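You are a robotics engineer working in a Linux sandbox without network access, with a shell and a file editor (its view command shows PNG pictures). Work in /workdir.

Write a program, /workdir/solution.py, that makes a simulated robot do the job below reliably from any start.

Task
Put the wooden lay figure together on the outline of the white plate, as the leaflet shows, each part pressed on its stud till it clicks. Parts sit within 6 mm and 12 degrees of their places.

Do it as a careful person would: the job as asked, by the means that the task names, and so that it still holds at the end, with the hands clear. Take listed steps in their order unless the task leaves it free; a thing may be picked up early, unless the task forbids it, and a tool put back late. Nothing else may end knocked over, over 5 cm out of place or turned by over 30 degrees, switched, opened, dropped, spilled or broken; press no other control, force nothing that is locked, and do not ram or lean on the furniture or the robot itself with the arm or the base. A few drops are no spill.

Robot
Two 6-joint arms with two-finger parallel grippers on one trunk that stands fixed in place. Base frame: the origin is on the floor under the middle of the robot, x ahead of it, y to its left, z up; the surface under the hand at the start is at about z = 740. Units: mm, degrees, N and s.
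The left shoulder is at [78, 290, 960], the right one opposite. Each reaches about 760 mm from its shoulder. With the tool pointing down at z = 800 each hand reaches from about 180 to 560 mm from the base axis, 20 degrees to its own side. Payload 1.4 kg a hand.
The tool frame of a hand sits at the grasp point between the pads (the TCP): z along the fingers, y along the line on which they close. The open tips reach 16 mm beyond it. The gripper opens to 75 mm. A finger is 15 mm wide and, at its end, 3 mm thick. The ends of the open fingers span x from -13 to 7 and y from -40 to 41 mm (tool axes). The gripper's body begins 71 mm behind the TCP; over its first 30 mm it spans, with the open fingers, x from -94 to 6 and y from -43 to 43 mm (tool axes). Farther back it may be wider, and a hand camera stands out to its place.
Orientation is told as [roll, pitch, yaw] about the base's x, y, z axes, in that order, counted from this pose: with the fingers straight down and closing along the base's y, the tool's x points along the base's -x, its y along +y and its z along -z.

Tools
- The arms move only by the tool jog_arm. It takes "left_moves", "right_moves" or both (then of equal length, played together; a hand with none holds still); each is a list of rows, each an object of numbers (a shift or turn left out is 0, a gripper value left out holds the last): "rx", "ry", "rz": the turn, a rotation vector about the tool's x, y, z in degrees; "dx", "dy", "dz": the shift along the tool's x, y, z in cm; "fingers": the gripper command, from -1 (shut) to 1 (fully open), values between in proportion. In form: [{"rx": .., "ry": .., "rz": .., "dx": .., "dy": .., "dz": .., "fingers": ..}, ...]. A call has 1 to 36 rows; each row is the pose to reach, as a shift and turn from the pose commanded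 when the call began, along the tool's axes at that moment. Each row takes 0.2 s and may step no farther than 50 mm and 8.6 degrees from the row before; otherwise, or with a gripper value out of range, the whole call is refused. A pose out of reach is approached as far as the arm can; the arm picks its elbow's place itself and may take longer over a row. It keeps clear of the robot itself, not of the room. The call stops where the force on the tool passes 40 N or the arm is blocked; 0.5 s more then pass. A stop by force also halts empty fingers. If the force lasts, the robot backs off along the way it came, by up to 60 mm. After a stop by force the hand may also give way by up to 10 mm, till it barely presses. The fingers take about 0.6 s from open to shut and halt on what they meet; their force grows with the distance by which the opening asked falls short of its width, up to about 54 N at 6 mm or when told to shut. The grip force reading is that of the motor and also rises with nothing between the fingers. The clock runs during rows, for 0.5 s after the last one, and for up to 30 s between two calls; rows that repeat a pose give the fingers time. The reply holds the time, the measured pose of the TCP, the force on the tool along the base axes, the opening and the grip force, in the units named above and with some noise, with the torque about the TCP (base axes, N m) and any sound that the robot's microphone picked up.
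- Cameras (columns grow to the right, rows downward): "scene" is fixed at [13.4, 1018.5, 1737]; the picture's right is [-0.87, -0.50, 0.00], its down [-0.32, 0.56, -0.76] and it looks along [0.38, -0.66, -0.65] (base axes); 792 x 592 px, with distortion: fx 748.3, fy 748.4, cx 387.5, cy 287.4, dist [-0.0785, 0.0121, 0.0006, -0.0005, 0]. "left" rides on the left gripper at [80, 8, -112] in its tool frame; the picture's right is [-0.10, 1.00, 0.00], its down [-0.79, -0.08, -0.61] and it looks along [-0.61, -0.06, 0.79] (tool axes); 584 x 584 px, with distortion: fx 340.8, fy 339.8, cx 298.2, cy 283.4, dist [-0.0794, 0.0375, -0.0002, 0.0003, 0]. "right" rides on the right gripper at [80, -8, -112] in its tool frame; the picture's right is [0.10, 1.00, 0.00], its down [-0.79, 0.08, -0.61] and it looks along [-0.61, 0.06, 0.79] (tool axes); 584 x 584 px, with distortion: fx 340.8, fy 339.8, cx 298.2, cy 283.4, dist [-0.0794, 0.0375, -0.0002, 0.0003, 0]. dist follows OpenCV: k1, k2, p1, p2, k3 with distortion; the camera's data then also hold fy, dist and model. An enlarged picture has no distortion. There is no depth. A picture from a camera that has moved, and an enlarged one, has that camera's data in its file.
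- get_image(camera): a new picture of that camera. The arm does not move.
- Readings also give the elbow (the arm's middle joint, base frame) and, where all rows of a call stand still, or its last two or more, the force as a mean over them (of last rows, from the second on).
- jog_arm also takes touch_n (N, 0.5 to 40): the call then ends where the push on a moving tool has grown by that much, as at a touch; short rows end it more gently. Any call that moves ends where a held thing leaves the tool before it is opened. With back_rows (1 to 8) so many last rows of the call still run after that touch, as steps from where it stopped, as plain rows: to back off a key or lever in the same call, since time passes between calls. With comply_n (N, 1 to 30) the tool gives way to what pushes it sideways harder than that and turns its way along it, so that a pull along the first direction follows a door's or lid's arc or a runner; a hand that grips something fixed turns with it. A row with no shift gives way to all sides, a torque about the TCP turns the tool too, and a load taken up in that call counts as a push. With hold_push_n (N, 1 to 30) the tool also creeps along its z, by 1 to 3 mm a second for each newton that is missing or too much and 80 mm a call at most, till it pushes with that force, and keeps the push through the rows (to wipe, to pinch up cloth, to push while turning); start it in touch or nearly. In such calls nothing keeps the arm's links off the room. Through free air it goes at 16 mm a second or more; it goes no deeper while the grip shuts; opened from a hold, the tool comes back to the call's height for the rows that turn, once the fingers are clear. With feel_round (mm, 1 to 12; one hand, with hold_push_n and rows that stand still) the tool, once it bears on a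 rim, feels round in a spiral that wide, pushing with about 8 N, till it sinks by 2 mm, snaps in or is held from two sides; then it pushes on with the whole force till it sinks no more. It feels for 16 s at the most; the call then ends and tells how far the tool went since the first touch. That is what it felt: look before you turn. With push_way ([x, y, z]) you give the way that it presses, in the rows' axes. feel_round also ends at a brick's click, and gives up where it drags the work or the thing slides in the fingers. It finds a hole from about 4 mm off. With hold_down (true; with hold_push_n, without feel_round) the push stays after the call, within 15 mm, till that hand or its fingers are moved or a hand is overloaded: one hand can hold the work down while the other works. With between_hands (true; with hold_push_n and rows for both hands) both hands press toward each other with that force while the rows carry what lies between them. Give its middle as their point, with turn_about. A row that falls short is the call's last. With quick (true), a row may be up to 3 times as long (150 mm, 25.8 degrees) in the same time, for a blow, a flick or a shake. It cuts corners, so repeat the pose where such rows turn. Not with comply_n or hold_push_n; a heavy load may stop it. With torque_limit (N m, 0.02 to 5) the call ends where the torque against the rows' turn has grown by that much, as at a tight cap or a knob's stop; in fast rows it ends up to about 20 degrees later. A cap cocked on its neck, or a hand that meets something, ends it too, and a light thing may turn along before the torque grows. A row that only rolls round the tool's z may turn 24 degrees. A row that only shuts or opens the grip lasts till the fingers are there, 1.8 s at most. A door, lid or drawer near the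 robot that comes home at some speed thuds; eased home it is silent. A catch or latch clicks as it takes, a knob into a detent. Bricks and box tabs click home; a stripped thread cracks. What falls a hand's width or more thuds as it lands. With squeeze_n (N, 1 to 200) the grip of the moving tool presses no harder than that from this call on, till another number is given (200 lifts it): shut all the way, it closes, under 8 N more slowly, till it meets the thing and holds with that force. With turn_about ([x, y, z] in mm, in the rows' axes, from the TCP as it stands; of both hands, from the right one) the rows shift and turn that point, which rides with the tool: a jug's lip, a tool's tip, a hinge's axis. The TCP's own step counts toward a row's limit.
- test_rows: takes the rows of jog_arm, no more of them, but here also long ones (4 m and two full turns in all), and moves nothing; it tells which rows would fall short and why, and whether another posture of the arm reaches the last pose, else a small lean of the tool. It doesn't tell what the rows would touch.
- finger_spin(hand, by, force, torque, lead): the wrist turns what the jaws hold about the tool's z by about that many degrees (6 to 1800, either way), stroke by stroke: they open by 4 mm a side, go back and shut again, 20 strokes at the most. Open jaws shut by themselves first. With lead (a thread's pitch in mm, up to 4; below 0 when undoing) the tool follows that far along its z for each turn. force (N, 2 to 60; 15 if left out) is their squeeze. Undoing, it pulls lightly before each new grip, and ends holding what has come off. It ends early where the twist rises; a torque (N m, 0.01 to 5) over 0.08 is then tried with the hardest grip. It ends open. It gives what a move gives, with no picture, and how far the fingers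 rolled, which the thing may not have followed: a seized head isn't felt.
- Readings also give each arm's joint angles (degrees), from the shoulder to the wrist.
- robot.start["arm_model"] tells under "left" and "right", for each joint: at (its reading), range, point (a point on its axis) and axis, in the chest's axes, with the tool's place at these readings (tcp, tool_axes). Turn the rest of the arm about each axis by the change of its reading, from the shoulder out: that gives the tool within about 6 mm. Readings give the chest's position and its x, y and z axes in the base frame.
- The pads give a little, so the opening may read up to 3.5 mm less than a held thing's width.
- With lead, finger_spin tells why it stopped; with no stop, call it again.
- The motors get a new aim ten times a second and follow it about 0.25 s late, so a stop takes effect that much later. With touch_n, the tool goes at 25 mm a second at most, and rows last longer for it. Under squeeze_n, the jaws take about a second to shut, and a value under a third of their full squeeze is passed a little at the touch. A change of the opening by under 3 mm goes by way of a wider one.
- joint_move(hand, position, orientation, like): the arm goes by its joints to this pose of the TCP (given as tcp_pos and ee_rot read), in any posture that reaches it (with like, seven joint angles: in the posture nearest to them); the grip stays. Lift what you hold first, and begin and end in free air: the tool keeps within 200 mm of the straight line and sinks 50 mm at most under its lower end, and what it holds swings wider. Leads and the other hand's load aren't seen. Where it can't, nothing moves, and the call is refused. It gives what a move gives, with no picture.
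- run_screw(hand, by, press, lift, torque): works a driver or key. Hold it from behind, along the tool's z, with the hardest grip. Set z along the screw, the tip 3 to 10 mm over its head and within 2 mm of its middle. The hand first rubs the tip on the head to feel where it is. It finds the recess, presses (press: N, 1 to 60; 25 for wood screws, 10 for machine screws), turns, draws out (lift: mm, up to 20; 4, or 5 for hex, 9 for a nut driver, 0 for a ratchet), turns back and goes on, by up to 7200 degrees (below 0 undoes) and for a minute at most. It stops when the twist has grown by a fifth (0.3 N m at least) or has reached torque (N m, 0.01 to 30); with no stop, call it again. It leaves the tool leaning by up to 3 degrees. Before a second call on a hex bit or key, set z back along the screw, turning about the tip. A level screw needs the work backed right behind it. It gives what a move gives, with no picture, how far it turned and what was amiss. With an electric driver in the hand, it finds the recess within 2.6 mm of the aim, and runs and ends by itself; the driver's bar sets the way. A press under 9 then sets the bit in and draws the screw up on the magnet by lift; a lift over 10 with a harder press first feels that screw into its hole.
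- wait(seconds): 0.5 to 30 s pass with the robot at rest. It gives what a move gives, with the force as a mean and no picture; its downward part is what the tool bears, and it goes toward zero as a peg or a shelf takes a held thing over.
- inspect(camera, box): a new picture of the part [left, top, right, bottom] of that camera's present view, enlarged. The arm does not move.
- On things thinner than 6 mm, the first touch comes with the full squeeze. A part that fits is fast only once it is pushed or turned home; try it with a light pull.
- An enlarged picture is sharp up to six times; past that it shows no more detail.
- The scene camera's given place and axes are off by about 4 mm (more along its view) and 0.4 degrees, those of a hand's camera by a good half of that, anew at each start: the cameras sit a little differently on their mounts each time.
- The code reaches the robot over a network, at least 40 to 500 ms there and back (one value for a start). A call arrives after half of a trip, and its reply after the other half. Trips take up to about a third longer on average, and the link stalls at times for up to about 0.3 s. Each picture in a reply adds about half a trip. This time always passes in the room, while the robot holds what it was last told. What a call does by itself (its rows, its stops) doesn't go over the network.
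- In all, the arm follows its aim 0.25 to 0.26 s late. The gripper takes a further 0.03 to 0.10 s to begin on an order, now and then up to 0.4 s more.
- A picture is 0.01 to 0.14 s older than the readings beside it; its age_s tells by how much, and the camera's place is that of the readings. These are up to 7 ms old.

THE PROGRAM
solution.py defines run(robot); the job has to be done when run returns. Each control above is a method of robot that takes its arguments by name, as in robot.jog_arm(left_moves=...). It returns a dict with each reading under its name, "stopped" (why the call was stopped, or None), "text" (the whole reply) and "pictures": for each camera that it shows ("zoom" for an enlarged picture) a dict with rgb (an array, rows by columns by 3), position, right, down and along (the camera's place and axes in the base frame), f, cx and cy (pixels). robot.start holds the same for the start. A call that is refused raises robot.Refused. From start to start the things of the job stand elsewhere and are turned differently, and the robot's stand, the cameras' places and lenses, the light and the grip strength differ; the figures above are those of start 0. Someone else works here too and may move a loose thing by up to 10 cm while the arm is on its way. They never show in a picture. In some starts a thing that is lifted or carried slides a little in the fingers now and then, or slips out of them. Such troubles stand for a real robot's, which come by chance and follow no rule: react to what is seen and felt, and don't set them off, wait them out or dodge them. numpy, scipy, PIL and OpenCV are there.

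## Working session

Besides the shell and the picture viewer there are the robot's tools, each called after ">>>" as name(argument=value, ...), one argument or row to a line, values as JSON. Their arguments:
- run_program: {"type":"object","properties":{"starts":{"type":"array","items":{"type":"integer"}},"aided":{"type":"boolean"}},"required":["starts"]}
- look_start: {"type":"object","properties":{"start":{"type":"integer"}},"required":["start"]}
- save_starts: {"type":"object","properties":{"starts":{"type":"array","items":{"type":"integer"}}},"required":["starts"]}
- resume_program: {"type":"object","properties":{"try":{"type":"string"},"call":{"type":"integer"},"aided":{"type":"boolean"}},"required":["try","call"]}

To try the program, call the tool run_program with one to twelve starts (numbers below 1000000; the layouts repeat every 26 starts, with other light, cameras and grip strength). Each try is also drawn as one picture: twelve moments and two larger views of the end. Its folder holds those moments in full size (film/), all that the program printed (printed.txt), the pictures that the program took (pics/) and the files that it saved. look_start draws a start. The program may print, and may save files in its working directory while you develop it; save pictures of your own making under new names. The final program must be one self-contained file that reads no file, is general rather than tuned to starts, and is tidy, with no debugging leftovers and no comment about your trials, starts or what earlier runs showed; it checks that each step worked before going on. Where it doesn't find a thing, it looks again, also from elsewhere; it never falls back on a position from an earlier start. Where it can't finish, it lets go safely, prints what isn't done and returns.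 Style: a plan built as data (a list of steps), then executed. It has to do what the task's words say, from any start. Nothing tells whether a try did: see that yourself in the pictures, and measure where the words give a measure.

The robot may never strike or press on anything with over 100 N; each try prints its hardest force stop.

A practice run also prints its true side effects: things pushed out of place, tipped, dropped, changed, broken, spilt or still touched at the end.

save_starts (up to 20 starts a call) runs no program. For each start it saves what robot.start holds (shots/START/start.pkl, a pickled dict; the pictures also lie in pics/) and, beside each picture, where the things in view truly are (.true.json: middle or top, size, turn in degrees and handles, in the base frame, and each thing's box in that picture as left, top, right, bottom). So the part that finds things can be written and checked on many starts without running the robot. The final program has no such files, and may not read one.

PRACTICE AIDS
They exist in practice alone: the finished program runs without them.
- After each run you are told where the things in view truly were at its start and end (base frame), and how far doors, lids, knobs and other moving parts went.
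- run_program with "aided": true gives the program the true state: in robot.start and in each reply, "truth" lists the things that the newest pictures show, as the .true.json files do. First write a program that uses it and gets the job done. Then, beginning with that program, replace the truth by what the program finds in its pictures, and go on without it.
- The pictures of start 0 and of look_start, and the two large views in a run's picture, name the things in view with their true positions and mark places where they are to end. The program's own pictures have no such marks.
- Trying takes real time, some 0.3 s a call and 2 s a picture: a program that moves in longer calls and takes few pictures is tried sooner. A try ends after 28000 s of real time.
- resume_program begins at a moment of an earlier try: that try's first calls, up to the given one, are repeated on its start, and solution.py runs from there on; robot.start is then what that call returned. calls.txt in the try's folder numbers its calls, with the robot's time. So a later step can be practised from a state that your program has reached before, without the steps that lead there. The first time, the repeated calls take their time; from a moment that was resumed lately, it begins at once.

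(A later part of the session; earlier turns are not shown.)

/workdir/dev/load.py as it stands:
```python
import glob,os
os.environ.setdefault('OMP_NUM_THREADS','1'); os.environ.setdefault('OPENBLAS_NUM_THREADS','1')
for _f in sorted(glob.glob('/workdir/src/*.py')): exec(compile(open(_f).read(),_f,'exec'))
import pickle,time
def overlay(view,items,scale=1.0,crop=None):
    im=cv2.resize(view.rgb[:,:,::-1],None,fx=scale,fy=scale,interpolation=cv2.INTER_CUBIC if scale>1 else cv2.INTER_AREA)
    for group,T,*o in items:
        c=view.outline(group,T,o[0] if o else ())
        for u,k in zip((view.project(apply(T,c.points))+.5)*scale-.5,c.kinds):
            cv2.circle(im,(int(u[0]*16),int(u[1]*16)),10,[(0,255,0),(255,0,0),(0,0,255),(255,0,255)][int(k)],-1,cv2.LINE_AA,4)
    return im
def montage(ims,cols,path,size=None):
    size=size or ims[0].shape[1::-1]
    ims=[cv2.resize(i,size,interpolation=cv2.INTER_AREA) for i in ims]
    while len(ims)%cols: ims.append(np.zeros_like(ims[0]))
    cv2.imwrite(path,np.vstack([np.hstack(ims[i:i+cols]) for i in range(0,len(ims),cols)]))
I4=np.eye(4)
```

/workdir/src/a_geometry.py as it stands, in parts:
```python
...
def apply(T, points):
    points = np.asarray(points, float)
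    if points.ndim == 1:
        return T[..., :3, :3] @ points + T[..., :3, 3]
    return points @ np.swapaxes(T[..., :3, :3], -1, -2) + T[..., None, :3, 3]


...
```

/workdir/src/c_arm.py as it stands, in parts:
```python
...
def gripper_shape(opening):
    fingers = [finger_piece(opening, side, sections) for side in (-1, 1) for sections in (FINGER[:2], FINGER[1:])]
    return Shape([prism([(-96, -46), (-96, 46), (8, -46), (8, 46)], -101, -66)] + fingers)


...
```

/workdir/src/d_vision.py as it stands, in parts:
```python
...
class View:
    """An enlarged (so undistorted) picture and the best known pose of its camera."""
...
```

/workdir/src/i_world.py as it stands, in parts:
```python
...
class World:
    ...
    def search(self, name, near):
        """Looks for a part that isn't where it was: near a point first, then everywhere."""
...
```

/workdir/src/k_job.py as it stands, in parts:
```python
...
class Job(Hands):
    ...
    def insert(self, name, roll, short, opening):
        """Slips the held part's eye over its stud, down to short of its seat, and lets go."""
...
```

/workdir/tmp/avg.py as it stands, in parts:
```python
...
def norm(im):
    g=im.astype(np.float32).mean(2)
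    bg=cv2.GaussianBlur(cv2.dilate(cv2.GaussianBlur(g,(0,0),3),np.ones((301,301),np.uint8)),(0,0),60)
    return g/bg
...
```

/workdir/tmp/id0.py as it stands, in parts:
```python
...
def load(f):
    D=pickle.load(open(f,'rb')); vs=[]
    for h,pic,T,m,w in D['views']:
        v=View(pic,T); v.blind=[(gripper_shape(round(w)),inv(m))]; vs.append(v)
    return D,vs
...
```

```bash
cd /workdir; sed -n '/STEP 6 /,$p' runs/025_start1/log.txt | head -24 | cut -c1-420; grep -E "plan wooden neck" runs/025_start1/log.txt; sed -n '/STEP 0/,/STEP 1/p' runs/025_start1/log.txt | cut -c1-150 | tail -50
```

```text
[296  723] STEP 6 assemble ['wooden neck'] style 1
[296  723]  plan wooden neck left at [306. 290. 756.] tilt 24 tip [19.9 -0.   3. ] lean -0 w 14.8 open 30.8 cost 0.6 slack 13 direct
[299  731]    refit wooden neck 0.67/311 [-0.2  1.2 -0.5 -4.9 -0.5  1.3]
   !! call 300 t 423.6 ["left hand out of reach, approached as far as the arm can: row 1 (row 1: the arm would meet the robot's body; short by 6.0 mm and 0.0 degrees)"]
   !! call 302 t 426.1 ["left hand out of reach, approached as far as the arm can: row 5 (row 5: the arm would meet the robot's body; short by 6.0 mm and 0.0 degrees)"]
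   !! call 303 t 426.9 ["left hand out of reach, approached as far as the arm can: row 1 (row 1: the arm would meet the robot's body; short by 6.0 mm and 1.0 degrees)"]
   !! call 305 t 428.9 ["left hand out of reach, approached as far as the arm can: row 3 (row 3: the arm would meet the robot's body; short by 6.0 mm and 0.0 degrees)"]
   !! call 307 t 430.6 ["left hand out of reach, approached as far as the arm can: row 1 (row 1: the arm would meet the robot's body; short by 10.0 mm and 0.0 degrees)"]
[308  741] SETBACK the grasp on the wooden neck missed
[308  741]  plan wooden neck left at [301. 290. 758.] tilt 23 tip [17.1 -0.   9. ] lean -0 w 14.4 open 30.4 cost 4.0 slack 14 direct
[310  744]    refit wooden neck 0.70/319 [-0.2 -0.1  0.   0.2  0.6  0.1]
   !! call 311 t 434.0 ["left hand out of reach, approached as far as the arm can: row 2 (row 2: the arm would meet the robot's body; short by 4.0 mm and 0.0 degrees)"]
   !! call 312 t 436.1 ["left hand out of reach, approached as far as the arm can: row 7 (row 7: the arm would meet the robot's body; short by 3.0 mm and 0.0 degrees)"]
   !! call 313 t 437.9 ["left hand out of reach, approached as far as the arm can: row 6 (row 6: the arm would meet the robot's body; short by 3.0 mm and 0.0 degrees)"]
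   !! call 314 t 439.5 ["left hand out of reach, approached as far as the arm can: row 5 (row 5: the arm would meet the robot's body; short by 4.0 mm and 0.0 degrees)"]
   !! call 315 t 440.4 ["left hand out of reach, approached as far as the arm can: row 1 (row 1: the arm would meet the robot's body; short by 5.0 mm and 0.0 degrees)"]
   !! call 317 t 442.2 ["left hand out of reach, approached as far as the arm can: row 2 (row 2: the arm would meet the robot's body; short by 18.0 mm and 0.0 degrees)"]
[318  755] SETBACK the grasp on the wooden neck missed
[318  755]  plan wooden neck left at [302. 290. 758.] tilt 23 tip [19.9 -0.   3. ] lean -0 w 14.8 open 30.8 cost 0.6 slack 13 direct
[320  759]    refit wooden neck 0.68/318 [ 0.2  0.2  0.1  0.1 -0.6  0.1]
   !! call 321 t 445.4 ["left hand out of reach, approached as far as the arm can: row 1 (row 1: the arm would meet the robot's body; short by 5.0 mm and 0.0 degrees)"]
   !! call 323 t 447.9 ["left hand out of reach, approached as far as the arm can: row 5 (row 5: the arm would meet the robot's body; short by 4.0 mm and 0.0 degrees)"]
   !! call 324 t 448.7 ["left hand out of reach, approached as far as the arm can: row 1 (row 1: the arm would meet the robot's body; short by 4.0 mm and 0.0 degrees)"]
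   !! call 325 t 449.5 ["left hand out of reach, approached as far as the arm can: row 1 (row 1: the arm would meet the robot's body; short by 4.0 mm and 0.0 degrees)"]
[296  723]  plan wooden neck left at [306. 290. 756.] tilt 24 tip [19.9 -0.   3. ] lean -0 w 14.8 open 30.8 cost 0.6 slack 13 direct
[308  741]  plan wooden neck left at [301. 290. 758.] tilt 23 tip [17.1 -0.   9. ] lean -0 w 14.4 open 30.4 cost 4.0 slack 14 direct
[318  755]  plan wooden neck left at [302. 290. 758.] tilt 23 tip [19.9 -0.   3. ] lean -0 w 14.8 open 30.8 cost 0.6 slack 13 direct
[329  768]  plan wooden neck left at [302. 290. 758.] tilt 23 tip [17.1 -0.   9. ] lean -0 w 14.4 open 30.4 cost 4.0 slack 14 direct
[21   45]    sight l True 0.94/3310 [ 0.3 -0.2  0.1  1.  -2.4 -1.1]
[24   49]    sight l True 0.97/1797 [ 0.1 -0.   0.   0.5  0.2  0.3]
[28   56]    sight r True 0.95/3435 [ 0.1  0.   0.2 -0.8 -0.8  0.3]
[31   61]    sight r True 0.89/1978 [ 0.1  0.2 -0.1  0.4  0.9 -0.6]
[34   65]    sight r True 0.98/1236 [-0.   0.   0.  -1.  -0.3  0.1]
[37   70]    study [ 406. -522.  755.] [('wooden waist', 0.81, 0.88, 0)]
[39   73]    study [ 325. -519.  755.] [('dark upper arm', 0.78, 0.83, 0), ('dark forearm', 0.39, 0.62, 8)]
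[41   76]    study [ 609. -519.  755.] [('red bag', 0.65, 0.8, 1)]
[42   78]    study [ 570. -445.  755.] [('dark shin', 0.72, 0.84, 0), ('dark upper arm', 0.49, 0.66, 1)]
[44   82]    study [ 366. -414.  755.] [('dark forearm', 0.82, 0.88, 0), ('dark foot', 0.64, 0.71, 0)]
[45   85]    study [ 459. -406.  755.] [('wooden pelvis', 0.71, 0.83, 0), ('wooden chest', 0.23, 0.47, 24)]
[47   90]    study [ 265. -375.  755.] [('dark hand', 0.93, 0.93, 179), ('dark foot', 0.49, 0.7, 176)]
[48   92]    study [ 355. -260.  755.] [('dark thigh', 0.8, 0.88, 0), ('dark shin', 0.56, 0.69, 0)]
[50   97]    study [ 374. -140.  755.] [('dark foot', 0.84, 0.89, 0), ('dark hand', 0.6, 0.75, 1)]
[52  101]    study [257. -91. 755.] [('pale shin', 0.8, 0.8, 154), ('pale thigh', 0.42, 0.58, 107)]
[53  102]    study [355.  52. 755.] [('pale hand', 0.87, 0.92, 0), ('pale forearm', 0.47, 0.69, 2)]
[54  104]    study [276. 114. 755.] [('wooden neck', 0.47, 0.62, 91), ('pale foot', 0.32, 0.51, 56)]
[57  112]    study [392. 193. 755.] [('pale forearm', 0.9, 0.93, 0), ('pale foot', 0.74, 0.77, 0)]
[58  114]    study [485. 260. 755.] [('pale upper arm', 0.9, 0.93, 0), ('pale shin', 0.54, 0.65, 1)]
[60  117]    study [595. 269. 755.] [('wooden chest', 0.77, 0.87, 0)]
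[62  120]    study [373. 286. 755.] [('wooden head', 0.92, 0.94, 0)]
[64  123]    study [292. 291. 755.] [('wooden neck', 0.79, 0.84, 23), ('pale foot', 0.63, 0.7, 18)]
[66  127]    study [464. 389. 755.] [('pale thigh', 0.85, 0.9, 0), ('pale shin', 0.54, 0.67, 0)]
[69  136]    study [ 753. -635.  755.] [('wooden chest', 0.22, 0.38, 88), ('wooden pelvis', 0.24, 0.34, 150)]
[71  142]    study [ 749. -593.  755.] []
[73  147]    study [ 747. -563.  755.] [('wooden pelvis', 0.31, 0.37, 139), ('wooden chest', 0.22, 0.31, 91)]
[75  154]    study [ 755. -269.  755.] [('wooden neck', 0.27, 0.37, 134), ('dark hand', 0.31, 0.36, 143)]
[77  158]    study [ 758. -247.  755.] [('wooden neck', 0.3, 0.42, 25), ('pale hand', 0.28, 0.4, 20)]
[79  161]    study [ 755. -226.  755.] [('wooden neck', 0.4, 0.42, 142), ('pale foot', 0.23, 0.29, 121)]
[81  166]    study [ 758. -191.  755.] [('dark hand', 0.36, 0.5, 24), ('wooden neck', 0.32, 0.47, 1)]
[83  172]    study [ 759. -157.  755.] [('dark hand', 0.34, 0.49, 22), ('wooden waist', 0.35, 0.49, 13)]
[85  178]    study [ 758. -137.  755.] [('pale hand', 0.35, 0.5, 23), ('pale foot', 0.31, 0.49, 20)]
[87  181]    study [ 755. -115.  755.] []
[89  184]    study [759. -98. 755.] [('wooden waist', 0.33, 0.42, 39), ('pale forearm', 0.31, 0.42, 148)]
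[91  189]    study [743. -74. 755.] [('pale foot', 0.5, 0.46, 33), ('wooden head', 0.41, 0.46, 37)]
[94  200]    study [755. -65. 755.] []
[96  202]    study [750. -46. 755.] []
[98  205]    study [754. -31. 755.] []
[100  208]    study [726. -16. 755.] [('pale foot', 0.32, 0.44, 18), ('wooden neck', 0.29, 0.43, 19)]
[102  213]    study [727.  74. 755.] [('pale foot', 0.35, 0.49, 25), ('wooden neck', 0.33, 0.47, 23)]
[104  218]    study [741.  79. 755.] [('pale foot', 0.42, 0.48, 22), ('wooden neck', 0.3, 0.45, 22)]
[106  221]    study [738. 101. 755.] [('wooden neck', 0.32, 0.45, 130), ('pale foot', 0.31, 0.43, 23)]
[108  227]    study [722. 292. 755.] [('wooden pelvis', 0.22, 0.31, 88), ('wooden chest', 0.14, 0.29, 90)]
[110  234]    study [699. 530. 755.] [('wooden pelvis', 0.24, 0.37, 92), ('wooden chest', 0.16, 0.34, 84)]
[110  234]  SEARCH pale foot [529. -93. 758.]
[113  244]    sight r True 0.98/3567 [-0.  -0.   0.1 -0.2 -0.2 -0.1]
[116  248]    sight r True 0.96/3720 [-0.  -0.  -0.1  0.2  0.3 -0.2]
[120  259]    sight l True 0.99/3288 [-0.   0.  -0.2  0.3 -0.4  0.1]
[123  264]    study [274. 117. 755.] [('pale foot', 0.86, 0.88, 91), ('wooden neck', 0.52, 0.65, 91)]
[123  264] STEP 1 clear_the_way [] style 1
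```

```bash
cd /workdir; sed -n '/HANDOVER/,+22p' runs/025_start6/log.txt | cut -c1-220; echo ...; sed -n '/STEP 9 /,+62p' runs/025_start6/log.txt | cut -c1-200
```

```text
[108  253]  HANDOVER pale foot
[110  267]    load True 0.79/230 [-1.9  1.2 -0.9 -0.3 -0.6  0.1]
[120  292]    grip 0.0 -> 18.7 [-1.4  3.4  0.1]
[121  294]    grip 23.7 -> 23.5 [ 0.8  0.7 -0.9]
[124  307]    load True 0.45/164 [-40.3   5.3  -1.4  -1.4  -6.3   5.1]
[124  307]  handed over
[124  307]    spot cost inf None
[124  307]  UNLOAD
[127  317]    grip 34.7 -> 34.3 [-0.8  0.2  0.7]
[128  319]  SEARCH pale foot [435. -13. 782.]
[131  328]    sight r True 0.98/3303 [-0.  -0.1  0.2 -0.3 -0.2 -0. ]
[133  331]    study [431. -10. 755.] [('pale foot', 0.94, 0.95, 0), ('wooden neck', 0.45, 0.66, 0)]
[133  332]    spot cost 2.2 [ 524. -475.  749.]
[133  332]  plan pale hand right at [469.  44. 750.] tilt 0 tip [20.3  0.   4.7] lean 20 w 16.0 open 32.0 cost 0.4 slack 35 staged
[135  337]    refit pale hand 0.78/332 [ 0.5  0.  -0.  -2.2  0.9  0.3]
[138  344]    grip 0.0 -> 14.7 [0.7 0.3 1.1]
[140  348]    load True 0.81/239 [-1.2  0.3  0.9  0.4 -0.2  0.5]
[140  348]    spot cost 2.1 [ 522. -446.  749.]
[142  357]    load True 0.82/239 [ 0.1 -0.2  0.   0.1  0.  -0. ]
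[144  362]    grip 25.2 -> 25.3 [-0.4  0.9  0.3]
[146  366]    refit pale hand 0.83/327 [ 0.  -0.3 -0.2  0.6 -0.9  2.1]
[146  367]    spot cost 3.0 [429. 403. 740.]
[146  367]  plan pale forearm left at [361. 115. 740.] tilt 1 tip [24.8 -0.   3. ] lean -0 w 16.9 open 25.9 cost 0.2 slack 58 staged
...
[472 1272] STEP 9 assemble ['pale thigh'] style 1
[472 1272]  plan pale thigh left at [452. 291. 750.] tilt 0 tip [28.4  0.   6.2] lean 40 w 23.8 open 39.8 cost 2.1 slack 31 direct
[475 1283]    refit pale thigh 0.71/363 [ 0.   0.5  0.  -1.6  0.2 -1.4]
[478 1288]    grip 0.0 -> 21.3 [ 0.2 -0.1  0.5]
[480 1293]    load True 0.49/288 [-0.9 -0.2 -0.1 -1.  -1.1  0.5]
[480 1293]  insert pale thigh left [ 0.   0.  31.8] slack 20
[482 1305]    load True 0.74/288 [-0.3  0.4 -0.   0.3 -0.1  0.3]
[482 1305]    sight l True 0.75/975 [-0.1 -0.1  0.1 -0.8 -0.9 -0.1]
[482 1305]    placed wooden pelvis True 0.55/168 [-1.2 -1.4  0.5] off [1.8 1.2]
[484 1309]    load True 0.71/291 [-0.4  0.2  0.1  0.3 -0.1 -0.2]
[484 1310]    sight l True 0.67/799 [-0.  -0.  -0.2  0.7 -1.   0.1]
[484 1310]      EYE [ 0.2 -1.6 12.7] turn [-0.5  0.1 -0.2] F [-0.2 -0.1  0.3] True
[487 1320]    load True 0.51/297 [-1.9 -0.4 -0.5  2.9 -0.  -0.7]
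[487 1320]    sight l True 0.66/772 [-0.   0.  -0.   0.1 -0.2 -0.2]
[487 1320]      EYE [-0.4 -3.9  8.6] turn [-1.9 -0.5 -0.7] F [-2.   1.8 -0.1] True
[489 1327]    load True 0.52/270 [-2.8  0.7  0.2  1.2 -0.5  0.3]
[489 1327]    sight l True 0.66/846 [-0.1 -0.1 -0.  -0.   0.2  0.4]
[489 1327]      EYE [ 0.2 -1.7  9.8] turn [-3.1  0.4  0.1] F [-0.8  1.7  0.7] True
[491 1336]    load True 0.51/293 [-3.3 -0.9  0.9  7.1 -0.4 -3.4]
[491 1337]    sight l True 0.65/769 [ 0.1 -0.  -0.   0.8 -0.5  0.2]
[491 1337]      EYE [-0.3 -8.5  6.9] turn [-3.8 -0.9  0.8] F [-1.1  0.2  1.9] True
[493 1346]    load True 0.52/286 [ 8.4 -0.4 -1.1 -8.8  1.3  2.6]
[493 1347]    sight l True 0.67/770 [ 0.  -0.2 -0.1  0.5  0.3  1.5]
[493 1347]      EYE [-0.1  6.5 14.2] turn [ 7.4 -1.4 -1.2] F [-2.   1.2  6.6] True
[495 1355]    load True 0.53/272 [7.2 2.1 0.8 1.7 0.2 1.4]
[495 1355]    sight l True 0.67/880 [-0.  -0.  -0.   0.3 -0.1  0.2]
[495 1355]      EYE [ 1.4 -1.4  9.6] turn [9.5 2.  0.5] F [-2.1  1.4  2.5] True
[498 1368]    load True 0.54/274 [ 2.   2.9 -0.8 -3.   0.9  1.3]
[498 1369]    sight l True 0.65/815 [ 0.  -0.2  0.   0.4  0.9  1.3]
[498 1369]      EYE [ 2.3 -1.5  7. ] turn [ 3.9  1.8 -0.3] F [ 1.  -1.2  2.5] True
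[501 1376]    load True 0.49/330 [-4.5 -0.  -0.7 -3.1  0.   0.5]
[501 1377]    sight l True 0.64/787 [-0.   0.1 -0.1  0.6 -1.  -0.5]
[501 1377]      EYE [ 3.3  5.1 10.8] turn [-3.7  1.  -0.8] F [-2.7  2.4 -0.2] True
[504 1388]    load True 0.52/321 [ -2.3  16.2  -3.  -11.2   2.7  12.9]
[504 1388]    sight l True 0.68/829 [-0.1  0.   0.  -0.  -0.4 -0.5]
[504 1388]      EYE [ 3.7  8.9 19.5] turn [-3.  16.6 -3. ] F [ 0.3 -1.  -0.6] True
   !! call 505 t 801.3 ['heard: pop, pop']
[506 1399]    load True 0.63/343 [-0.9  0.3  0.2 -0.3 -0.2 -1.3]
[506 1399]    sight l False 0.41/450 [0. 0. 0. 0. 0. 0.]
[506 1399]      EYE [ 8.2  8.1 18.3] turn [-1.5  5.5  3.2] F [-3.5  5.7 23.7] False
   !! call 507 t 803.9 ['stopped in row 7 (left hand): the force on the tool passed its limit at 42 N (the readings are from after the stop); the commanded pose is now the measured one']
[508 1408]    load True 0.52/386 [ 1.1  0.8  3.2 -6.2  5.6 -1.3]
[508 1409]    sight l False 0.45/450 [0. 0. 0. 0. 0. 0.]
[508 1409]      EYE [17.  14.9 22. ] turn [1.1 5.  8.1] F [-1.7  2.8 11.4] False
[510 1420]    load True 0.66/379 [-1.1  1.7 -4.3 10.7 -6.4 -3.6]
[510 1421]    sight l False 0.29/360 [0. 0. 0. 0. 0. 0.]
[510 1421]      EYE [ 5.1  2.5 10.5] turn [-1.7  5.8  2. ] F [-2.9 10.8 34.5] False
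   !! call 511 t 809.1 ['stopped in row 2 (left hand): the force on the tool passed its limit at 45 N (the readings are from after the stop); the commanded pose is now the measured one']
[512 1427]    load True 0.69/368 [ 0.   1.2  3.4  0.2 -0.9 -2.4]
[512 1428]    sight l False 0.48/463 [0. 0. 0. 0. 0. 0.]
[512 1428]      EYE [ 8.8  4.9 19.1] turn [-0.8  5.6  7. ] F [-2.5  4.4 11.8] False
   !! call 514 t 813.8 ['stopped in row 4 (left hand): the force on the tool passed its limit at 41 N (the readings are from after the stop); the commanded pose is now the measured one']
[515 1443]    load True 0.56/291 [ -2.2 -19.5  -0.4  12.   -1.5   0.8]
[515 1444]    sight l False 0.43/478 [0. 0. 0. 0. 0. 0.]
[515 1444]      EYE [ 7.5 -3.8 25.1] turn [ -4.1 -16.8   6.6] F [-1.7  1.7 12. ] False
[518 1454]    load True 0.55/295 [ 0.1  1.  -0.   1.8  0.2  0.4]
[518 1455]    sight l True 0.58/787 [ 0.  -0.1  0.3 -1.4  2.2  1.5]
[518 1455]      EYE [-1.6 -3.8  6.9] turn [ 0.4 -0.5 -1.4] F [-3.   3.4  6.7] True
[521 1470]    load True 0.56/296 [-5.8 14.4 -6.  -9.8  0.1 11. ]
[521 1470]    sight l False 0.55/764 [0. 0. 0. 0. 0. 0.]
[521 1470]      EYE [ 1.   7.9 19.2] turn [-5.6 14.6 -6.6] F [-1.7 -0.2  2. ] False
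[523 1481]    load True 0.58/290 [ 6.   1.4  6.9 28.9  0.2  1.2]
[523 1481]    sight l False 0.30/557 [0. 0. 0. 0. 0. 0.]
```

```bash
cd /workdir; cat > dev/m.py <<'E'
import sys,cv2,glob,numpy as np
# montage of overlays: run cols size patterns...
run,cols,size=sys.argv[1],int(sys.argv[2]),int(sys.argv[3]); ims=[]
for p in sys.argv[4:]:
    for f in sorted(glob.glob('/workdir/runs/%s/dbg/%s*'%(run,p))):
        im=cv2.resize(cv2.imread(f),(size,size),interpolation=cv2.INTER_AREA); cv2.putText(im,f.split('/')[-1][:-4],(4,16),0,.5,(255,255,255),2); cv2.putText(im,f.split('/')[-1][:-4],(4,16),0,.5,(0,0,0),1); ims.append(im)
while len(ims)%cols: ims.append(np.zeros_like(ims[0]))
cv2.imwrite('/workdir/tmp/m.png',np.vstack([np.hstack(ims[i:i+cols]) for i in range(0,len(ims),cols)]))
E
python dev/m.py 025_start6 3 560 0480_load 0484_load 0487_load 0491_load 0493_load 0124_load
```

```text
(no output)
```

View /workdir/tmp/m.png

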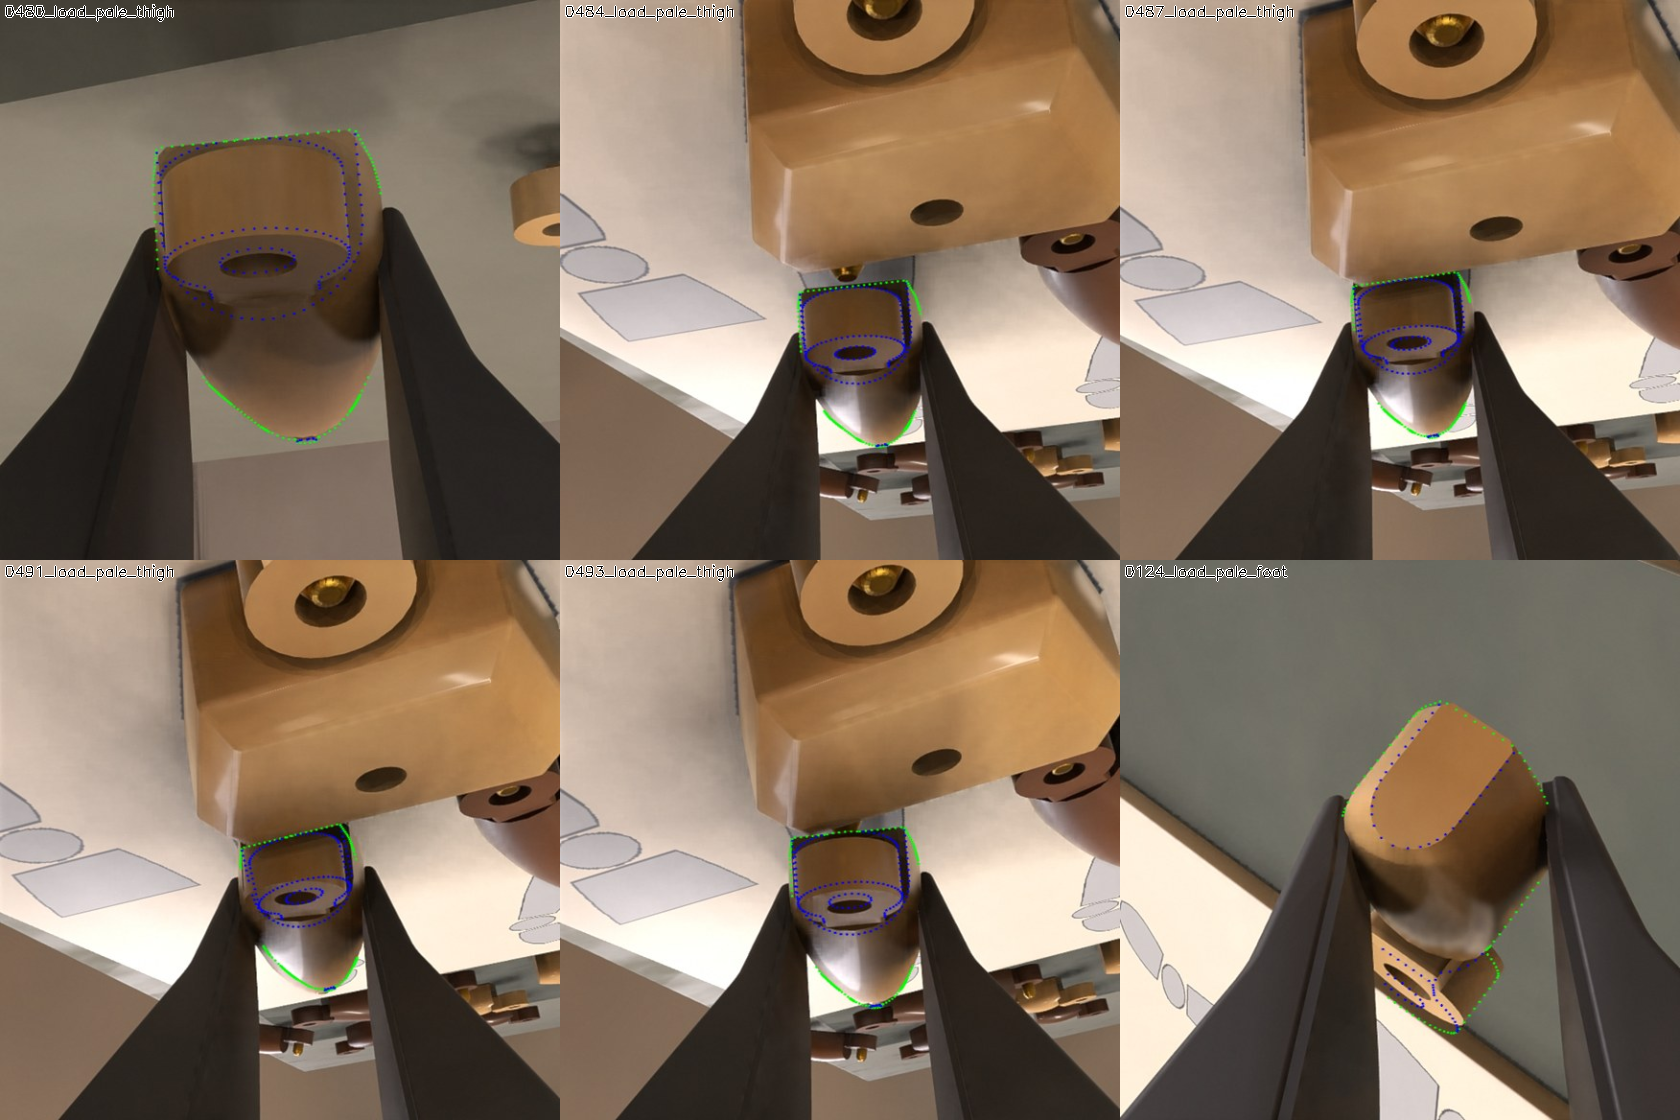

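```bash
cd /workdir; cat > dev/loads.py <<'E'
import sys,re,numpy as np
for path in sys.argv[1:]:
    print('==',path); cur=None; rows=[]
    for l in open(path+'/log.txt'):
        l=l.replace('wooden ','')
        m=re.search(r'\[(\d+).* plan (.*?) (left|right) at.*tip (\[.*?\]) lean (\S+)',l)
        if m: cur=dict(n=m[1],name=m[2],hand=m[3][0],tip=m[4],lean=m[5],sh=[],j=[],eye=[])
        m=re.search(r'load (\w+) (\S+)/(\d+) \[(.*)\]',l)
        if m and cur: v=np.array(m[4].split(),float); cur['sh'].append(float(m[2])); cur['j'].append((np.linalg.norm(v[:3]),np.linalg.norm(v[3:])))
        m=re.search(r'EYE \[(.*?)\]',l)
        if m: cur['eye'].append(np.array(m[1].split(),float))
        if ' inserted ' in l:
            j=np.array(cur['j']); print('%4s %-15s %s x%-5s lean %3s share %.2f..%.2f first %.1f/%.1f later %.1f/%.1f looks %d last eye %s %s'%(cur['n'],cur['name'],cur['hand'],cur['tip'][1:].split()[0],cur['lean'],min(cur['sh']),max(cur['sh']),*j[0],*j[1:].max(0),len(cur['eye']),cur['eye'][-1],'' if 'True True' in l else 'FAIL'))
E
python dev/loads.py runs/025_start{8,11,6,1}
```

```text
== runs/025_start8
 182 pelvis          r x6.5   lean  10 share 0.56..0.62 first 0.5/0.3 later 0.2/0.4 looks 7 last eye [ 0.  -0.   0.5] 
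 223 waist           l x20.1  lean  -0 share 0.62..0.73 first 0.8/0.7 later 0.4/0.3 looks 5 last eye [-0.1  0.3  2.4] 
 271 chest           l x-0.7  lean  20 share 0.58..0.66 first 0.8/1.7 later 0.5/0.2 looks 4 last eye [0.2 0.6 3. ] 
 346 neck            l x15.5  lean  10 share 0.66..0.77 first 0.7/1.2 later 1.0/1.3 looks 6 last eye [0.4 0.7 4. ] 
 378 head            l x30.4  lean  -0 share 0.66..0.79 first 0.3/1.1 later 1.1/0.7 looks 7 last eye [-0.1  0.3  1.4] 
 408 dark thigh      r x25.8  lean  10 share 0.62..0.81 first 0.8/2.1 later 2.0/0.7 looks 7 last eye [-0.5  0.9  1.3] 
 443 pale thigh      l x24.8  lean  10 share 0.66..0.82 first 0.4/2.3 later 4.1/1.8 looks 13 last eye [0.4 0.3 1.4] 
 487 dark shin       r x27.3  lean  -0 share 0.60..0.82 first 3.9/3.0 later 3.6/1.5 looks 7 last eye [ 0.2 -0.3  1.6] 
 523 pale shin       r x27.4  lean  -0 share 0.75..0.86 first 0.7/1.6 later 2.6/0.6 looks 5 last eye [ 0.1 -0.9  1.1] 
 546 dark foot       r x22.4  lean  -0 share 0.70..0.79 first 0.4/1.0 later 1.6/0.7 looks 6 last eye [-0.2  0.5  3.2] 
 594 pale foot       r x26.6  lean  -0 share 0.69..0.75 first 2.0/1.4 later 0.3/0.3 looks 7 last eye [-0.3 -0.6  2.4] 
 631 dark upper arm  l x25.1  lean  10 share 0.52..0.73 first 1.9/1.7 later 2.0/1.7 looks 4 last eye [0.1 0.6 1.3] 
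 659 pale upper arm  l x24.8  lean  20 share 0.73..0.78 first 1.4/1.2 later 0.6/0.3 looks 7 last eye [ 0.2 -0.   0.5] 
 884 dark forearm    l x24.8  lean  -0 share 0.69..0.76 first 1.2/0.4 later 0.8/0.3 looks 5 last eye [ 0.2 -0.1  4. ] 
 917 pale forearm    l x20.6  lean  -0 share 0.67..0.85 first 0.4/0.8 later 0.6/0.5 looks 7 last eye [-0.2 -0.   0.4] 
 945 dark hand       r x-1.6  lean  30 share 0.59..0.67 first 6.8/0.5 later 2.5/1.5 looks 5 last eye [0.1 1.2 1.3] 
1036 pale hand       l x18.9  lean  -0 share 0.68..0.85 first 0.9/0.3 later 0.5/0.4 looks 5 last eye [-0.1  0.2  0.3] 
1328 red bag         r x27.   lean -20 share 0.66..0.87 first 3.1/1.8 later 3.4/2.0 looks 13 last eye [ 0.2 -0.3  2.6] 
== runs/025_start11
 175 pelvis          r x6.5   lean  10 share 0.54..0.63 first 0.3/1.0 later 0.4/0.2 looks 7 last eye [-0.1 -0.4  2.1] 
 221 waist           l x18.5  lean  10 share 0.66..0.74 first 0.9/1.3 later 0.7/0.6 looks 5 last eye [0.1 0.7 3.4] 
 265 chest           l x0.5   lean  10 share 0.61..0.71 first 1.7/0.5 later 1.1/0.7 looks 6 last eye [0.1 0.1 2.3] 
 290 neck            l x14.3  lean  20 share 0.57..0.77 first 1.1/1.2 later 4.4/2.7 looks 4 last eye [0.  0.4 2.4] 
 318 head            l x26.2  lean  -0 share 0.74..0.89 first 1.5/1.1 later 2.4/1.7 looks 4 last eye [0.2 0.  1.7] 
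 364 dark thigh      r x23.2  lean  -0 share 0.68..0.82 first 2.4/1.8 later 0.5/1.8 looks 4 last eye [-0.2  0.7  3.1] 
 393 pale thigh      l x26.   lean  20 share 0.59..0.86 first 0.2/0.6 later 1.8/1.2 looks 6 last eye [-0.  -1.1  1. ] 
 419 dark shin       r x27.3  lean  -0 share 0.77..0.87 first 1.2/0.7 later 2.0/0.6 looks 6 last eye [0.5 0.1 1.6] 
 446 pale shin       r x27.4  lean  -0 share 0.73..0.81 first 5.0/2.2 later 1.5/0.3 looks 7 last eye [-0.2 -0.6  2.5] 
 480 dark foot       r x22.4  lean  -0 share 0.73..0.80 first 0.9/1.7 later 0.2/0.4 looks 5 last eye [0.1 0.4 0.9] 
 581 pale foot       r x25.   lean  10 share 0.63..0.76 first 0.6/0.9 later 0.4/0.8 looks 4 last eye [-0.2 -1.4  1.8] 
 611 dark upper arm  l x26.3  lean  20 share 0.71..0.77 first 3.0/2.6 later 0.5/0.6 looks 7 last eye [-0.3  0.2  1.4] 
 833 pale upper arm  l x35.4  lean -20 share 0.66..0.74 first 1.7/1.5 later 1.0/0.3 looks 4 last eye [0.2 0.5 2. ] 
 899 dark forearm    r x33.9  lean  30 share 0.62..0.73 first 1.0/2.2 later 0.9/0.9 looks 11 last eye [0.9 0.4 4.1] 
 946 pale forearm    l x20.6  lean  -0 share 0.66..0.83 first 0.3/1.5 later 0.4/0.5 looks 3 last eye [ 0.  -0.2  0.4] 
 965 dark hand       r x14.9  lean -30 share 0.69..0.86 first 4.4/4.3 later 3.6/1.5 looks 7 last eye [-0.  -0.2  4.1] 
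1001 pale hand       l x18.9  lean  -0 share 0.71..0.87 first 2.3/1.3 later 0.6/0.4 looks 4 last eye [-0.  -0.1  2.7] 
1030 red bag         r x-3.   lean  40 share 0.62..0.67 first 3.5/2.4 later 0.3/0.2 looks 6 last eye [0.  0.5 3.3] 
== runs/025_start6
 213 pelvis          r x8.1   lean  -0 share 0.64..0.69 first 0.2/0.9 later 0.3/0.4 looks 7 last eye [-0.1  0.1  0.3] 
 239 waist           r x18.7  lean  20 share 0.51..0.73 first 0.5/2.0 later 1.3/1.0 looks 4 last eye [ 0.  -0.1  0.4] 
 282 chest           l x-0.7  lean  20 share 0.60..0.66 first 1.1/0.9 later 0.7/0.4 looks 5 last eye [ 0.5 -0.1  2.6] 
 338 neck            l x13.1  lean  30 share 0.65..0.73 first 1.8/0.7 later 1.5/2.2 looks 5 last eye [0.1 1.1 1.9] 
 407 head            l x31.2  lean -10 share 0.77..0.83 first 2.7/1.7 later 1.3/0.2 looks 4 last eye [0.2 0.4 2. ] 
 437 dark thigh      r x27.4  lean  -0 share 0.65..0.82 first 2.0/3.0 later 1.7/1.5 looks 7 last eye [-0.6  0.8  2.8] 
 472 pale thigh      l x28.4  lean  40 share 0.49..0.74 first 0.9/1.6 later 19.6/28.9 looks 28 last eye [ 19.2 -10.9  30.4] FAIL
 557 pale thigh      l x28.4  lean  40 share 0.38..0.70 first 0.6/0.9 later 30.4/22.3 looks 28 last eye [3.1 1.7 3.3] FAIL
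 654 pale thigh      r x43.1  lean  -0 share 0.79..0.84 first 0.9/2.0 later 0.3/0.2 looks 6 last eye [-0.1  0.1  1.6] 
 799 dark shin       r x22.3  lean -10 share 0.63..0.79 first 1.0/1.0 later 3.0/3.4 looks 7 last eye [-0.3 -0.   0.7] 
== runs/025_start1
 175 pelvis          r x8.1   lean  -0 share 0.60..0.68 first 0.1/0.4 later 0.3/0.6 looks 5 last eye [ 0.2 -0.3  1.4] 
 199 waist           r x15.9  lean  -0 share 0.62..0.74 first 0.4/0.8 later 0.2/0.4 looks 7 last eye [ 0.4 -0.4  1.6] 
 241 chest           r x1.9   lean  30 share 0.64..0.71 first 1.6/1.8 later 0.2/0.3 looks 5 last eye [0.1 0.  0.5] 
```

```bash
cd /workdir; sed -n '/STEP 8 /,+14p' runs/025_start11/log.txt | cut -c1-260;  sed -n '/STEP 13 /,+50p' runs/025_start11/log.txt | cut -c1-170; sed -n '/TURN JOINT/,+8p' runs/025_start6/log.txt | head -12 | cut -c1-200
```

```text
[339  891] STEP 8 assemble ['dark thigh'] style 1
[339  891]  plan dark thigh right at [ 475. -586.  742.] tilt 0 tip [23.2  0.   3. ] lean -0 w 23.8 open 39.8 cost 0.4 slack 22 direct
[342  900]    refit dark thigh 0.78/416 [ 0.4  0.2 -0.1 -0.7 -0.3 -1.6]
[345  905]    grip 0.0 -> 21.6 [-0.4  0.3  3.8]
[346  907]  SEARCH dark thigh [ 484. -564.  749.]
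   !! call 347 t 540.1 ['stopped in row 2 (right hand): the held thing left the tool; the commanded pose is now the measured one']
[347  909] SETBACK the right arm was stopped on its way
[347  909]  SEARCH dark thigh [462. -11. 758.]
[349  915]    sight r True 0.90/4126 [-0.1 -0.   0.2  0.2 -1.1 -0.3]
[353  929]    study [742. -20. 755.] [('dark hand', 0.42, 0.43, 0), ('dark foot', 0.35, 0.41, 16)]
[356  941]    sight r True 0.91/4243 [0.1 0.1 0.1 0.3 0.1 0.6]
[360  951]    sight l True 0.90/4155 [-0.1 -0.1 -0.1 -0.2 -0.1 -0.1]
[364  960]    study [ 486. -520.  755.] [('dark thigh', 0.73, 0.79, 0), ('dark shin', 0.54, 0.64, 1)]
[364  960]  plan dark thigh right at [ 473. -586.  740.] tilt 0 tip [23.2  0.   3. ] lean -0 w 23.8 open 39.8 cost 0.4 slack 23 direct
[366  965]    refit dark thigh 0.77/410 [ 0.2  0.4 -0.4 -2.7 -3.4 -0.4]
[504 1347] STEP 13 assemble ['pale foot'] style 0
[504 1347]  plan pale foot left at [543. 292. 751.] tilt 1 tip [ 2.7  1.6 12.6] lean 40 w 16.0 open 32.0 cost 5.3 slack 14 direct
[507 1356]    refit pale foot 0.80/225 [ 0.3  0.5 -0.4  0.   1.3 -1.2]
[510 1362]    grip 0.0 -> 13.6 [0.8 0.1 3.4]
[512 1367]    load True 0.45/149 [-8.2 14.1  2.  -9.8 -3.   8.8]
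[512 1367]    spot cost 2.4 [395.  55. 758.]
[514 1378]    load True 0.46/100 [ 0.7  0.5  0.3  2.4  0.7 -0.2]
[516 1384]    grip 24.1 -> 24.6 [-0.9  0.8  0.7]
[518 1387]    refit pale foot 0.23/232 None
[518 1387]  SEARCH pale foot [401.  41. 766.]
[520 1392]    sight l True 0.88/4589 [-0.  -0.   0.1 -0.7 -0.3  0.1]
[522 1395]    study [420.  27. 755.] [('pale upper arm', 0.26, 0.5, 24), ('pale forearm', 0.23, 0.47, 1)]
[524 1400]    sight l True 0.85/4544 [-0.  -0.1  0.1  0.1  0.   0.2]
[527 1405]    study [425.  23. 755.] [('pale upper arm', 0.23, 0.48, 176), ('pale forearm', 0.18, 0.39, 0)]
[529 1408]    sight l True 0.88/4541 [-0.1 -0.  -0.2  0.6 -0.5 -0.2]
[532 1414]    sight l True 0.86/3186 [-0.1 -0.1  0.1  0.2 -0.5 -0.5]
[535 1419]    sight l True 0.85/1032 [-0.  -0.   0.1 -0.5 -0.2 -0.1]
[539 1427]    sight r True 0.88/4594 [-0.1  0.   0.1  0.2 -1.2  0.2]
[542 1433]    sight r True 0.85/3125 [-0.1  0.1 -0.1 -0.1 -0.1 -0.7]
[545 1438]    sight r True 0.93/750 [-0.  -0.  -0.1  0.6  0.  -0.2]
[549 1447]    sight l True 0.87/4501 [-0.1 -0.  -0.1  0.3 -0.3 -0.1]
[552 1454]    sight l True 0.86/3222 [-0.1 -0.1 -0.   0.1 -0.1 -0.3]
[555 1459]    sight l True 0.86/998 [-0.  -0.   0.1 -0.3 -0.2 -0. ]
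[559 1467]    sight r True 0.87/4576 [-0.1  0.   0.1  0.  -0.4  0. ]
[562 1472]    sight r True 0.85/3164 [-0.   0.1 -0.1  0.1  0.  -0.3]
[565 1477]    sight r True 0.94/753 [-0.   0.  -0.1  0.4 -0.1 -0.1]
[568 1483]    study [ 320. -405.  755.] [('dark hand', 0.82, 0.83, 26)]
[570 1487]    study [ 617. -403.  755.] [('red bag', 0.79, 0.88, 1)]
[572 1491]    study [ 360. -321.  755.] [('dark forearm', 0.88, 0.89, 0), ('dark hand', 0.67, 0.72, 0)]
[575 1498]    study [422.  15. 755.] [('pale foot', 0.94, 0.94, 0)]
[577 1502]    study [536. 373. 755.] [('pale forearm', 0.79, 0.88, 0), ('pale foot', 0.69, 0.73, 0)]
[578 1504]    study [501. 460. 755.] [('pale hand', 0.87, 0.87, 0), ('pale foot', 0.63, 0.68, 0)]
[579 1505]    study [571. 494. 755.] [('pale upper arm', 0.8, 0.78, 1), ('pale foot', 0.68, 0.64, 0)]
[581 1510]    study [373. 537. 755.] [('dark upper arm', 0.83, 0.88, 1), ('dark forearm', 0.43, 0.61, 0)]
[581 1510]  plan pale foot right at [418.  41. 758.] tilt 0 tip [25.  -0.   3.9] lean 10 w 17.9 open 26.9 cost 0.2 slack 33 direct
[584 1518]    refit pale foot 0.69/249 [ 0.1  0.8  0.1 -1.5 -1.6  0.5]
[589 1528]    grip 0.0 -> 15.9 [-1.  -0.5  0. ]
[591 1532]    load True 0.63/156 [ 0.4 -0.3 -0.4 -0.6  0.6  0.3]
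[591 1532]  insert pale foot right [ 0.   2.  26.4] slack 53
[593 1539]    load True 0.76/163 [-0.3  0.1 -0.1 -0.   0.1 -0. ]
[593 1540]    sight r True 0.72/510 [-0.1  0.  -0.2 -0.3  0.7  0.4]
[593 1540]    placed pale shin False 0.78/30 [0. 0. 0.] off [0.2 0. ]
[595 1544]    load True 0.70/164 [-0.4 -0.2  0.   0.5 -0.1  0.4]
[595 1544]    sight r False 0.93/118 [0. 0. 0. 0. 0. 0.]
[595 1544]      EYE [-0.7 -1.1  9.5] turn [-0.3 -0.1 -0.3] F [-0.4  0.2  1.1] False
[598 1554]    load True 0.67/164 [-0.2  0.1 -0.  -0.3 -0.  -0.3]
[598 1554]    sight r True 0.88/123 [ 0.1 -0.   0.2 -1.2 -0.2  0.3]
[598 1554]      EYE [-1.   2.   9.5] turn [-0.4  0.   0.1] F [-0.9 -0.1  1.9] True
[600 1560]    load True 0.67/166 [-0.1  0.1 -0.  -0.1  0.  -0.1]
[600 1561]    sight r True 0.92/122 [ 0.  -0.   0.  -0.2 -0.  -0. ]
[600 1561]      EYE [ 0.1 -0.   9.7] turn [-0.4  0.1  0.1] F [0.8 0.2 0.4] True
[791 2496]  TURN JOINT wooden waist [ 8.5 16.1]
[794 2505]    sight l False 0.30/762 [0. 0. 0. 0. 0. 0.]
[797 2510]    grip 0.0 -> 0.0 [-0.2  0.8  0.1]
[798 2512]    grip 45.8 -> 45.9 [ 0.3  0.  -0.5]
[799 2513] SETBACK the grasp on the wooden head missed
[799 2513] STEP 10 assemble ['dark shin'] style 1
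[799 2513]  plan dark shin right at [ 419. -376.  749.] tilt 0 tip [22.3  0.   3.9] lean -10 w 20.0 open 36.0 cost 0.3 slack 30 direct
[802 2521]    refit dark shin 0.72/406 [ 0.   0.7  0.3  0.2 -0.8 -0.9]
[805 2526]    grip 0.0 -> 17.1 [-1.8  0.4  0.6]
[836 2613]  TURN JOINT wooden waist [ 8.4 15.7]
[839 2620]    sight l False 0.36/738 [0. 0. 0. 0. 0. 0.]
[843 2628]    grip 0.0 -> 0.1 [-1.8  1.4  0.1]
```

```bash
cd /workdir; python dev/m.py 025_start11 3 500 0507_refit 0512_load 0514_load 0518_refit 0595_sight 0595_load
```

```text
(no output)
```

View /workdir/tmp/m.png

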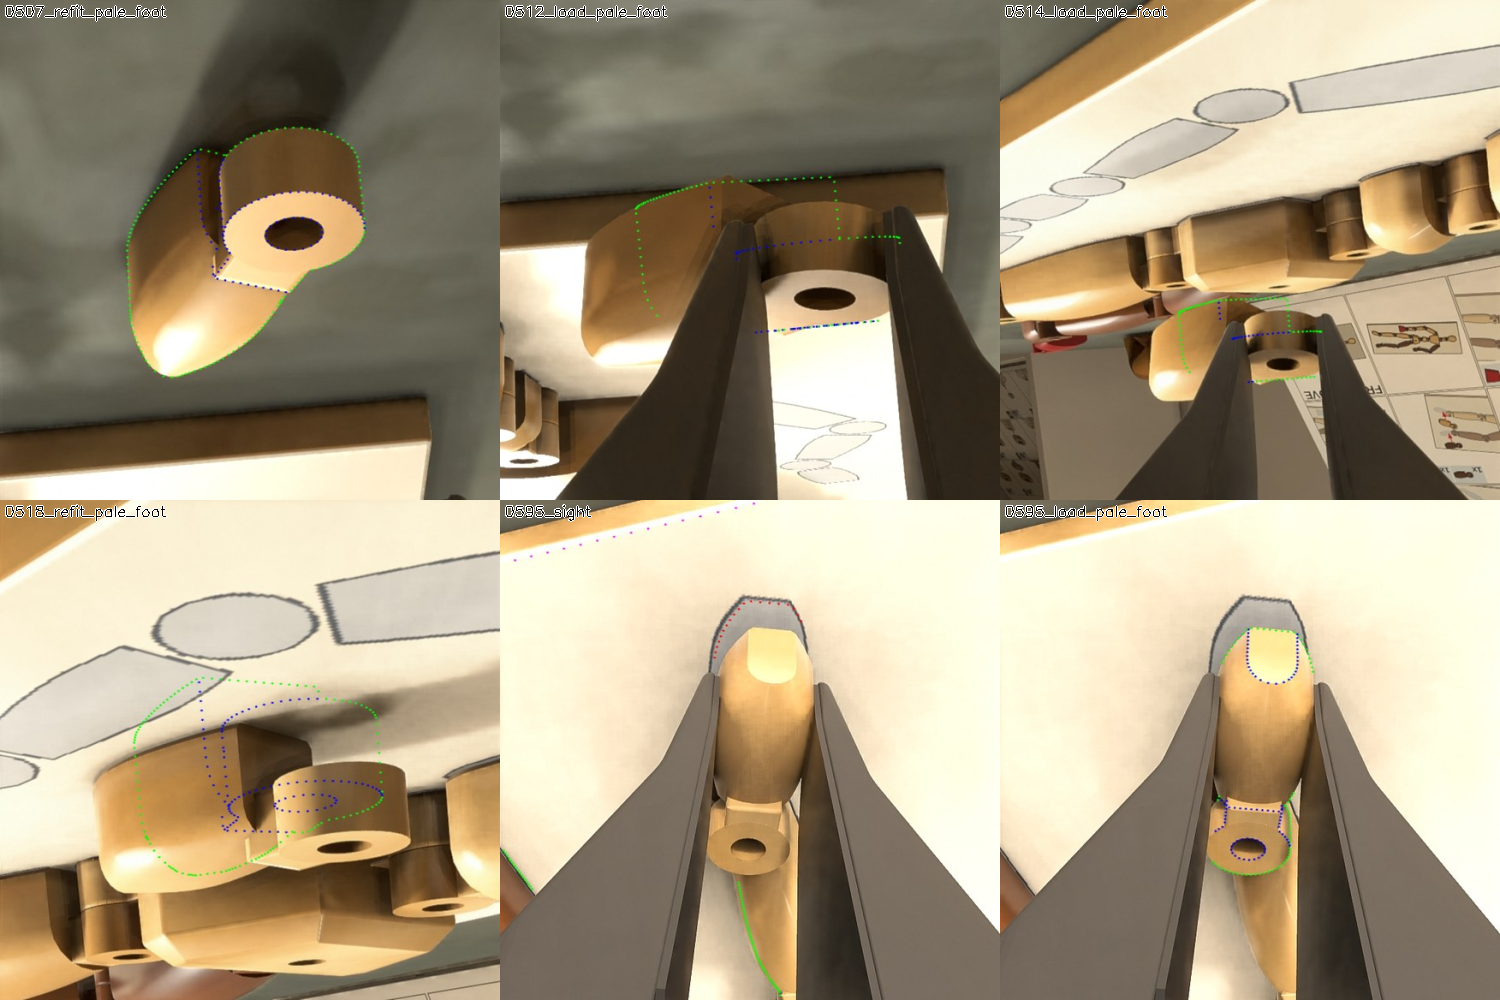

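```bash
cd /workdir; cat > dev/recs.py <<'E'
from load import *
np.set_printoptions(linewidth=200,suppress=True,precision=2)
def records(run,kind=None):
    out=[]
    with open('/workdir/runs/%s/fits.pkl'%run,'rb') as f:
        while True:
            try: r=pickle.load(f)
            except EOFError: break
            r['run']=run
            if kind is None or r['tag'].startswith(kind): out.append(r)
    return out
def shape_of(n,r): return PLATE if n=='plate' else gripper_shape(round(r['width'])) if n=='gripper' else PARTS[n]
def view_of(r,k=1.):
    rgb=cv2.imdecode(r['png'],1)[:,:,::-1]
    if k<1: rgb=cv2.resize(rgb,None,fx=k,fy=k,interpolation=cv2.INTER_AREA)
    v=View(dict(f=r['f']*min(k,1),cx=(r['centre'][0]+.5)*min(k,1)-.5,cy=(r['centre'][1]+.5)*min(k,1)-.5,rgb=rgb),r['cam'])
    v.blind=[(shape_of(n,r),b) for n,b in r['blind']]; return v
def holds(run):
    out=[]; last=None
    for r in records(run):
        if r['tag'].startswith('load'):
            if last is None or last['tag']!=r['tag']: out.append([])
            out[-1].append(r); last=r
        elif r['tag'].startswith('refit'): last=None
    return out
def local(r): return inv(r['cam'])@r['T']
E
cat > tmp/b0.py <<'E'
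import sys; sys.path.insert(0,'/workdir/dev')
from recs import *
H=[h for run in ('025_start8','025_start11','025_start6','025_start1') for h in holds(run) if len(h)>=4]
print(len(H),sum(map(len,H)))
for target in (99,7,5,3.5):
    sh=[];jit=[];sc=[]
    for h in H[::2]:
        part=PARTS[h[0]['group'][0][0]]; Ls=[]
        if len(h)>20: continue
        for r in h[:6]:
            L=local(r); s=r['f']/norm(apply(L,part.middle)); sc.append(s); v=view_of(r,target/s)
            f=v.fit([(part,I4)],r['T'],IN_HAND,(4,3,2,2)); sh.append(f.share); Ls.append(inv(v.T)@f.T)
        e=np.array([apply(L,[0,0,8.]) for L in Ls]); e=(e-np.median(e,0))@Ls[0][:3,:3]; jit+=list(np.abs(e))
    jit=np.array(jit); print(target,'scale',np.percentile(sc,[10,50,90]),'share',np.percentile(sh,[5,25,50,75]),'jitter xyz p50',np.percentile(jit,50,0),'p90',np.percentile(jit,90,0))
E
time python tmp/b0.py
```

```text
49 437
99 scale [4.2  4.88 6.46] share [0.58 0.65 0.73 0.79] jitter xyz p50 [0.03 0.02 0.05] p90 [0.17 0.09 0.25]
7 scale [4.2  4.88 6.46] share [0.58 0.65 0.73 0.79] jitter xyz p50 [0.03 0.02 0.05] p90 [0.17 0.09 0.25]
5 scale [4.2  4.88 6.46] share [0.58 0.65 0.75 0.81] jitter xyz p50 [0.04 0.02 0.05] p90 [0.2  0.1  0.26]
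3.5 scale [4.2  4.88 6.46] share [0.61 0.7  0.78 0.84] jitter xyz p50 [0.05 0.02 0.06] p90 [0.22 0.12 0.28]
real	0m6.817s
user	0m6.196s
sys	0m0.208s
```

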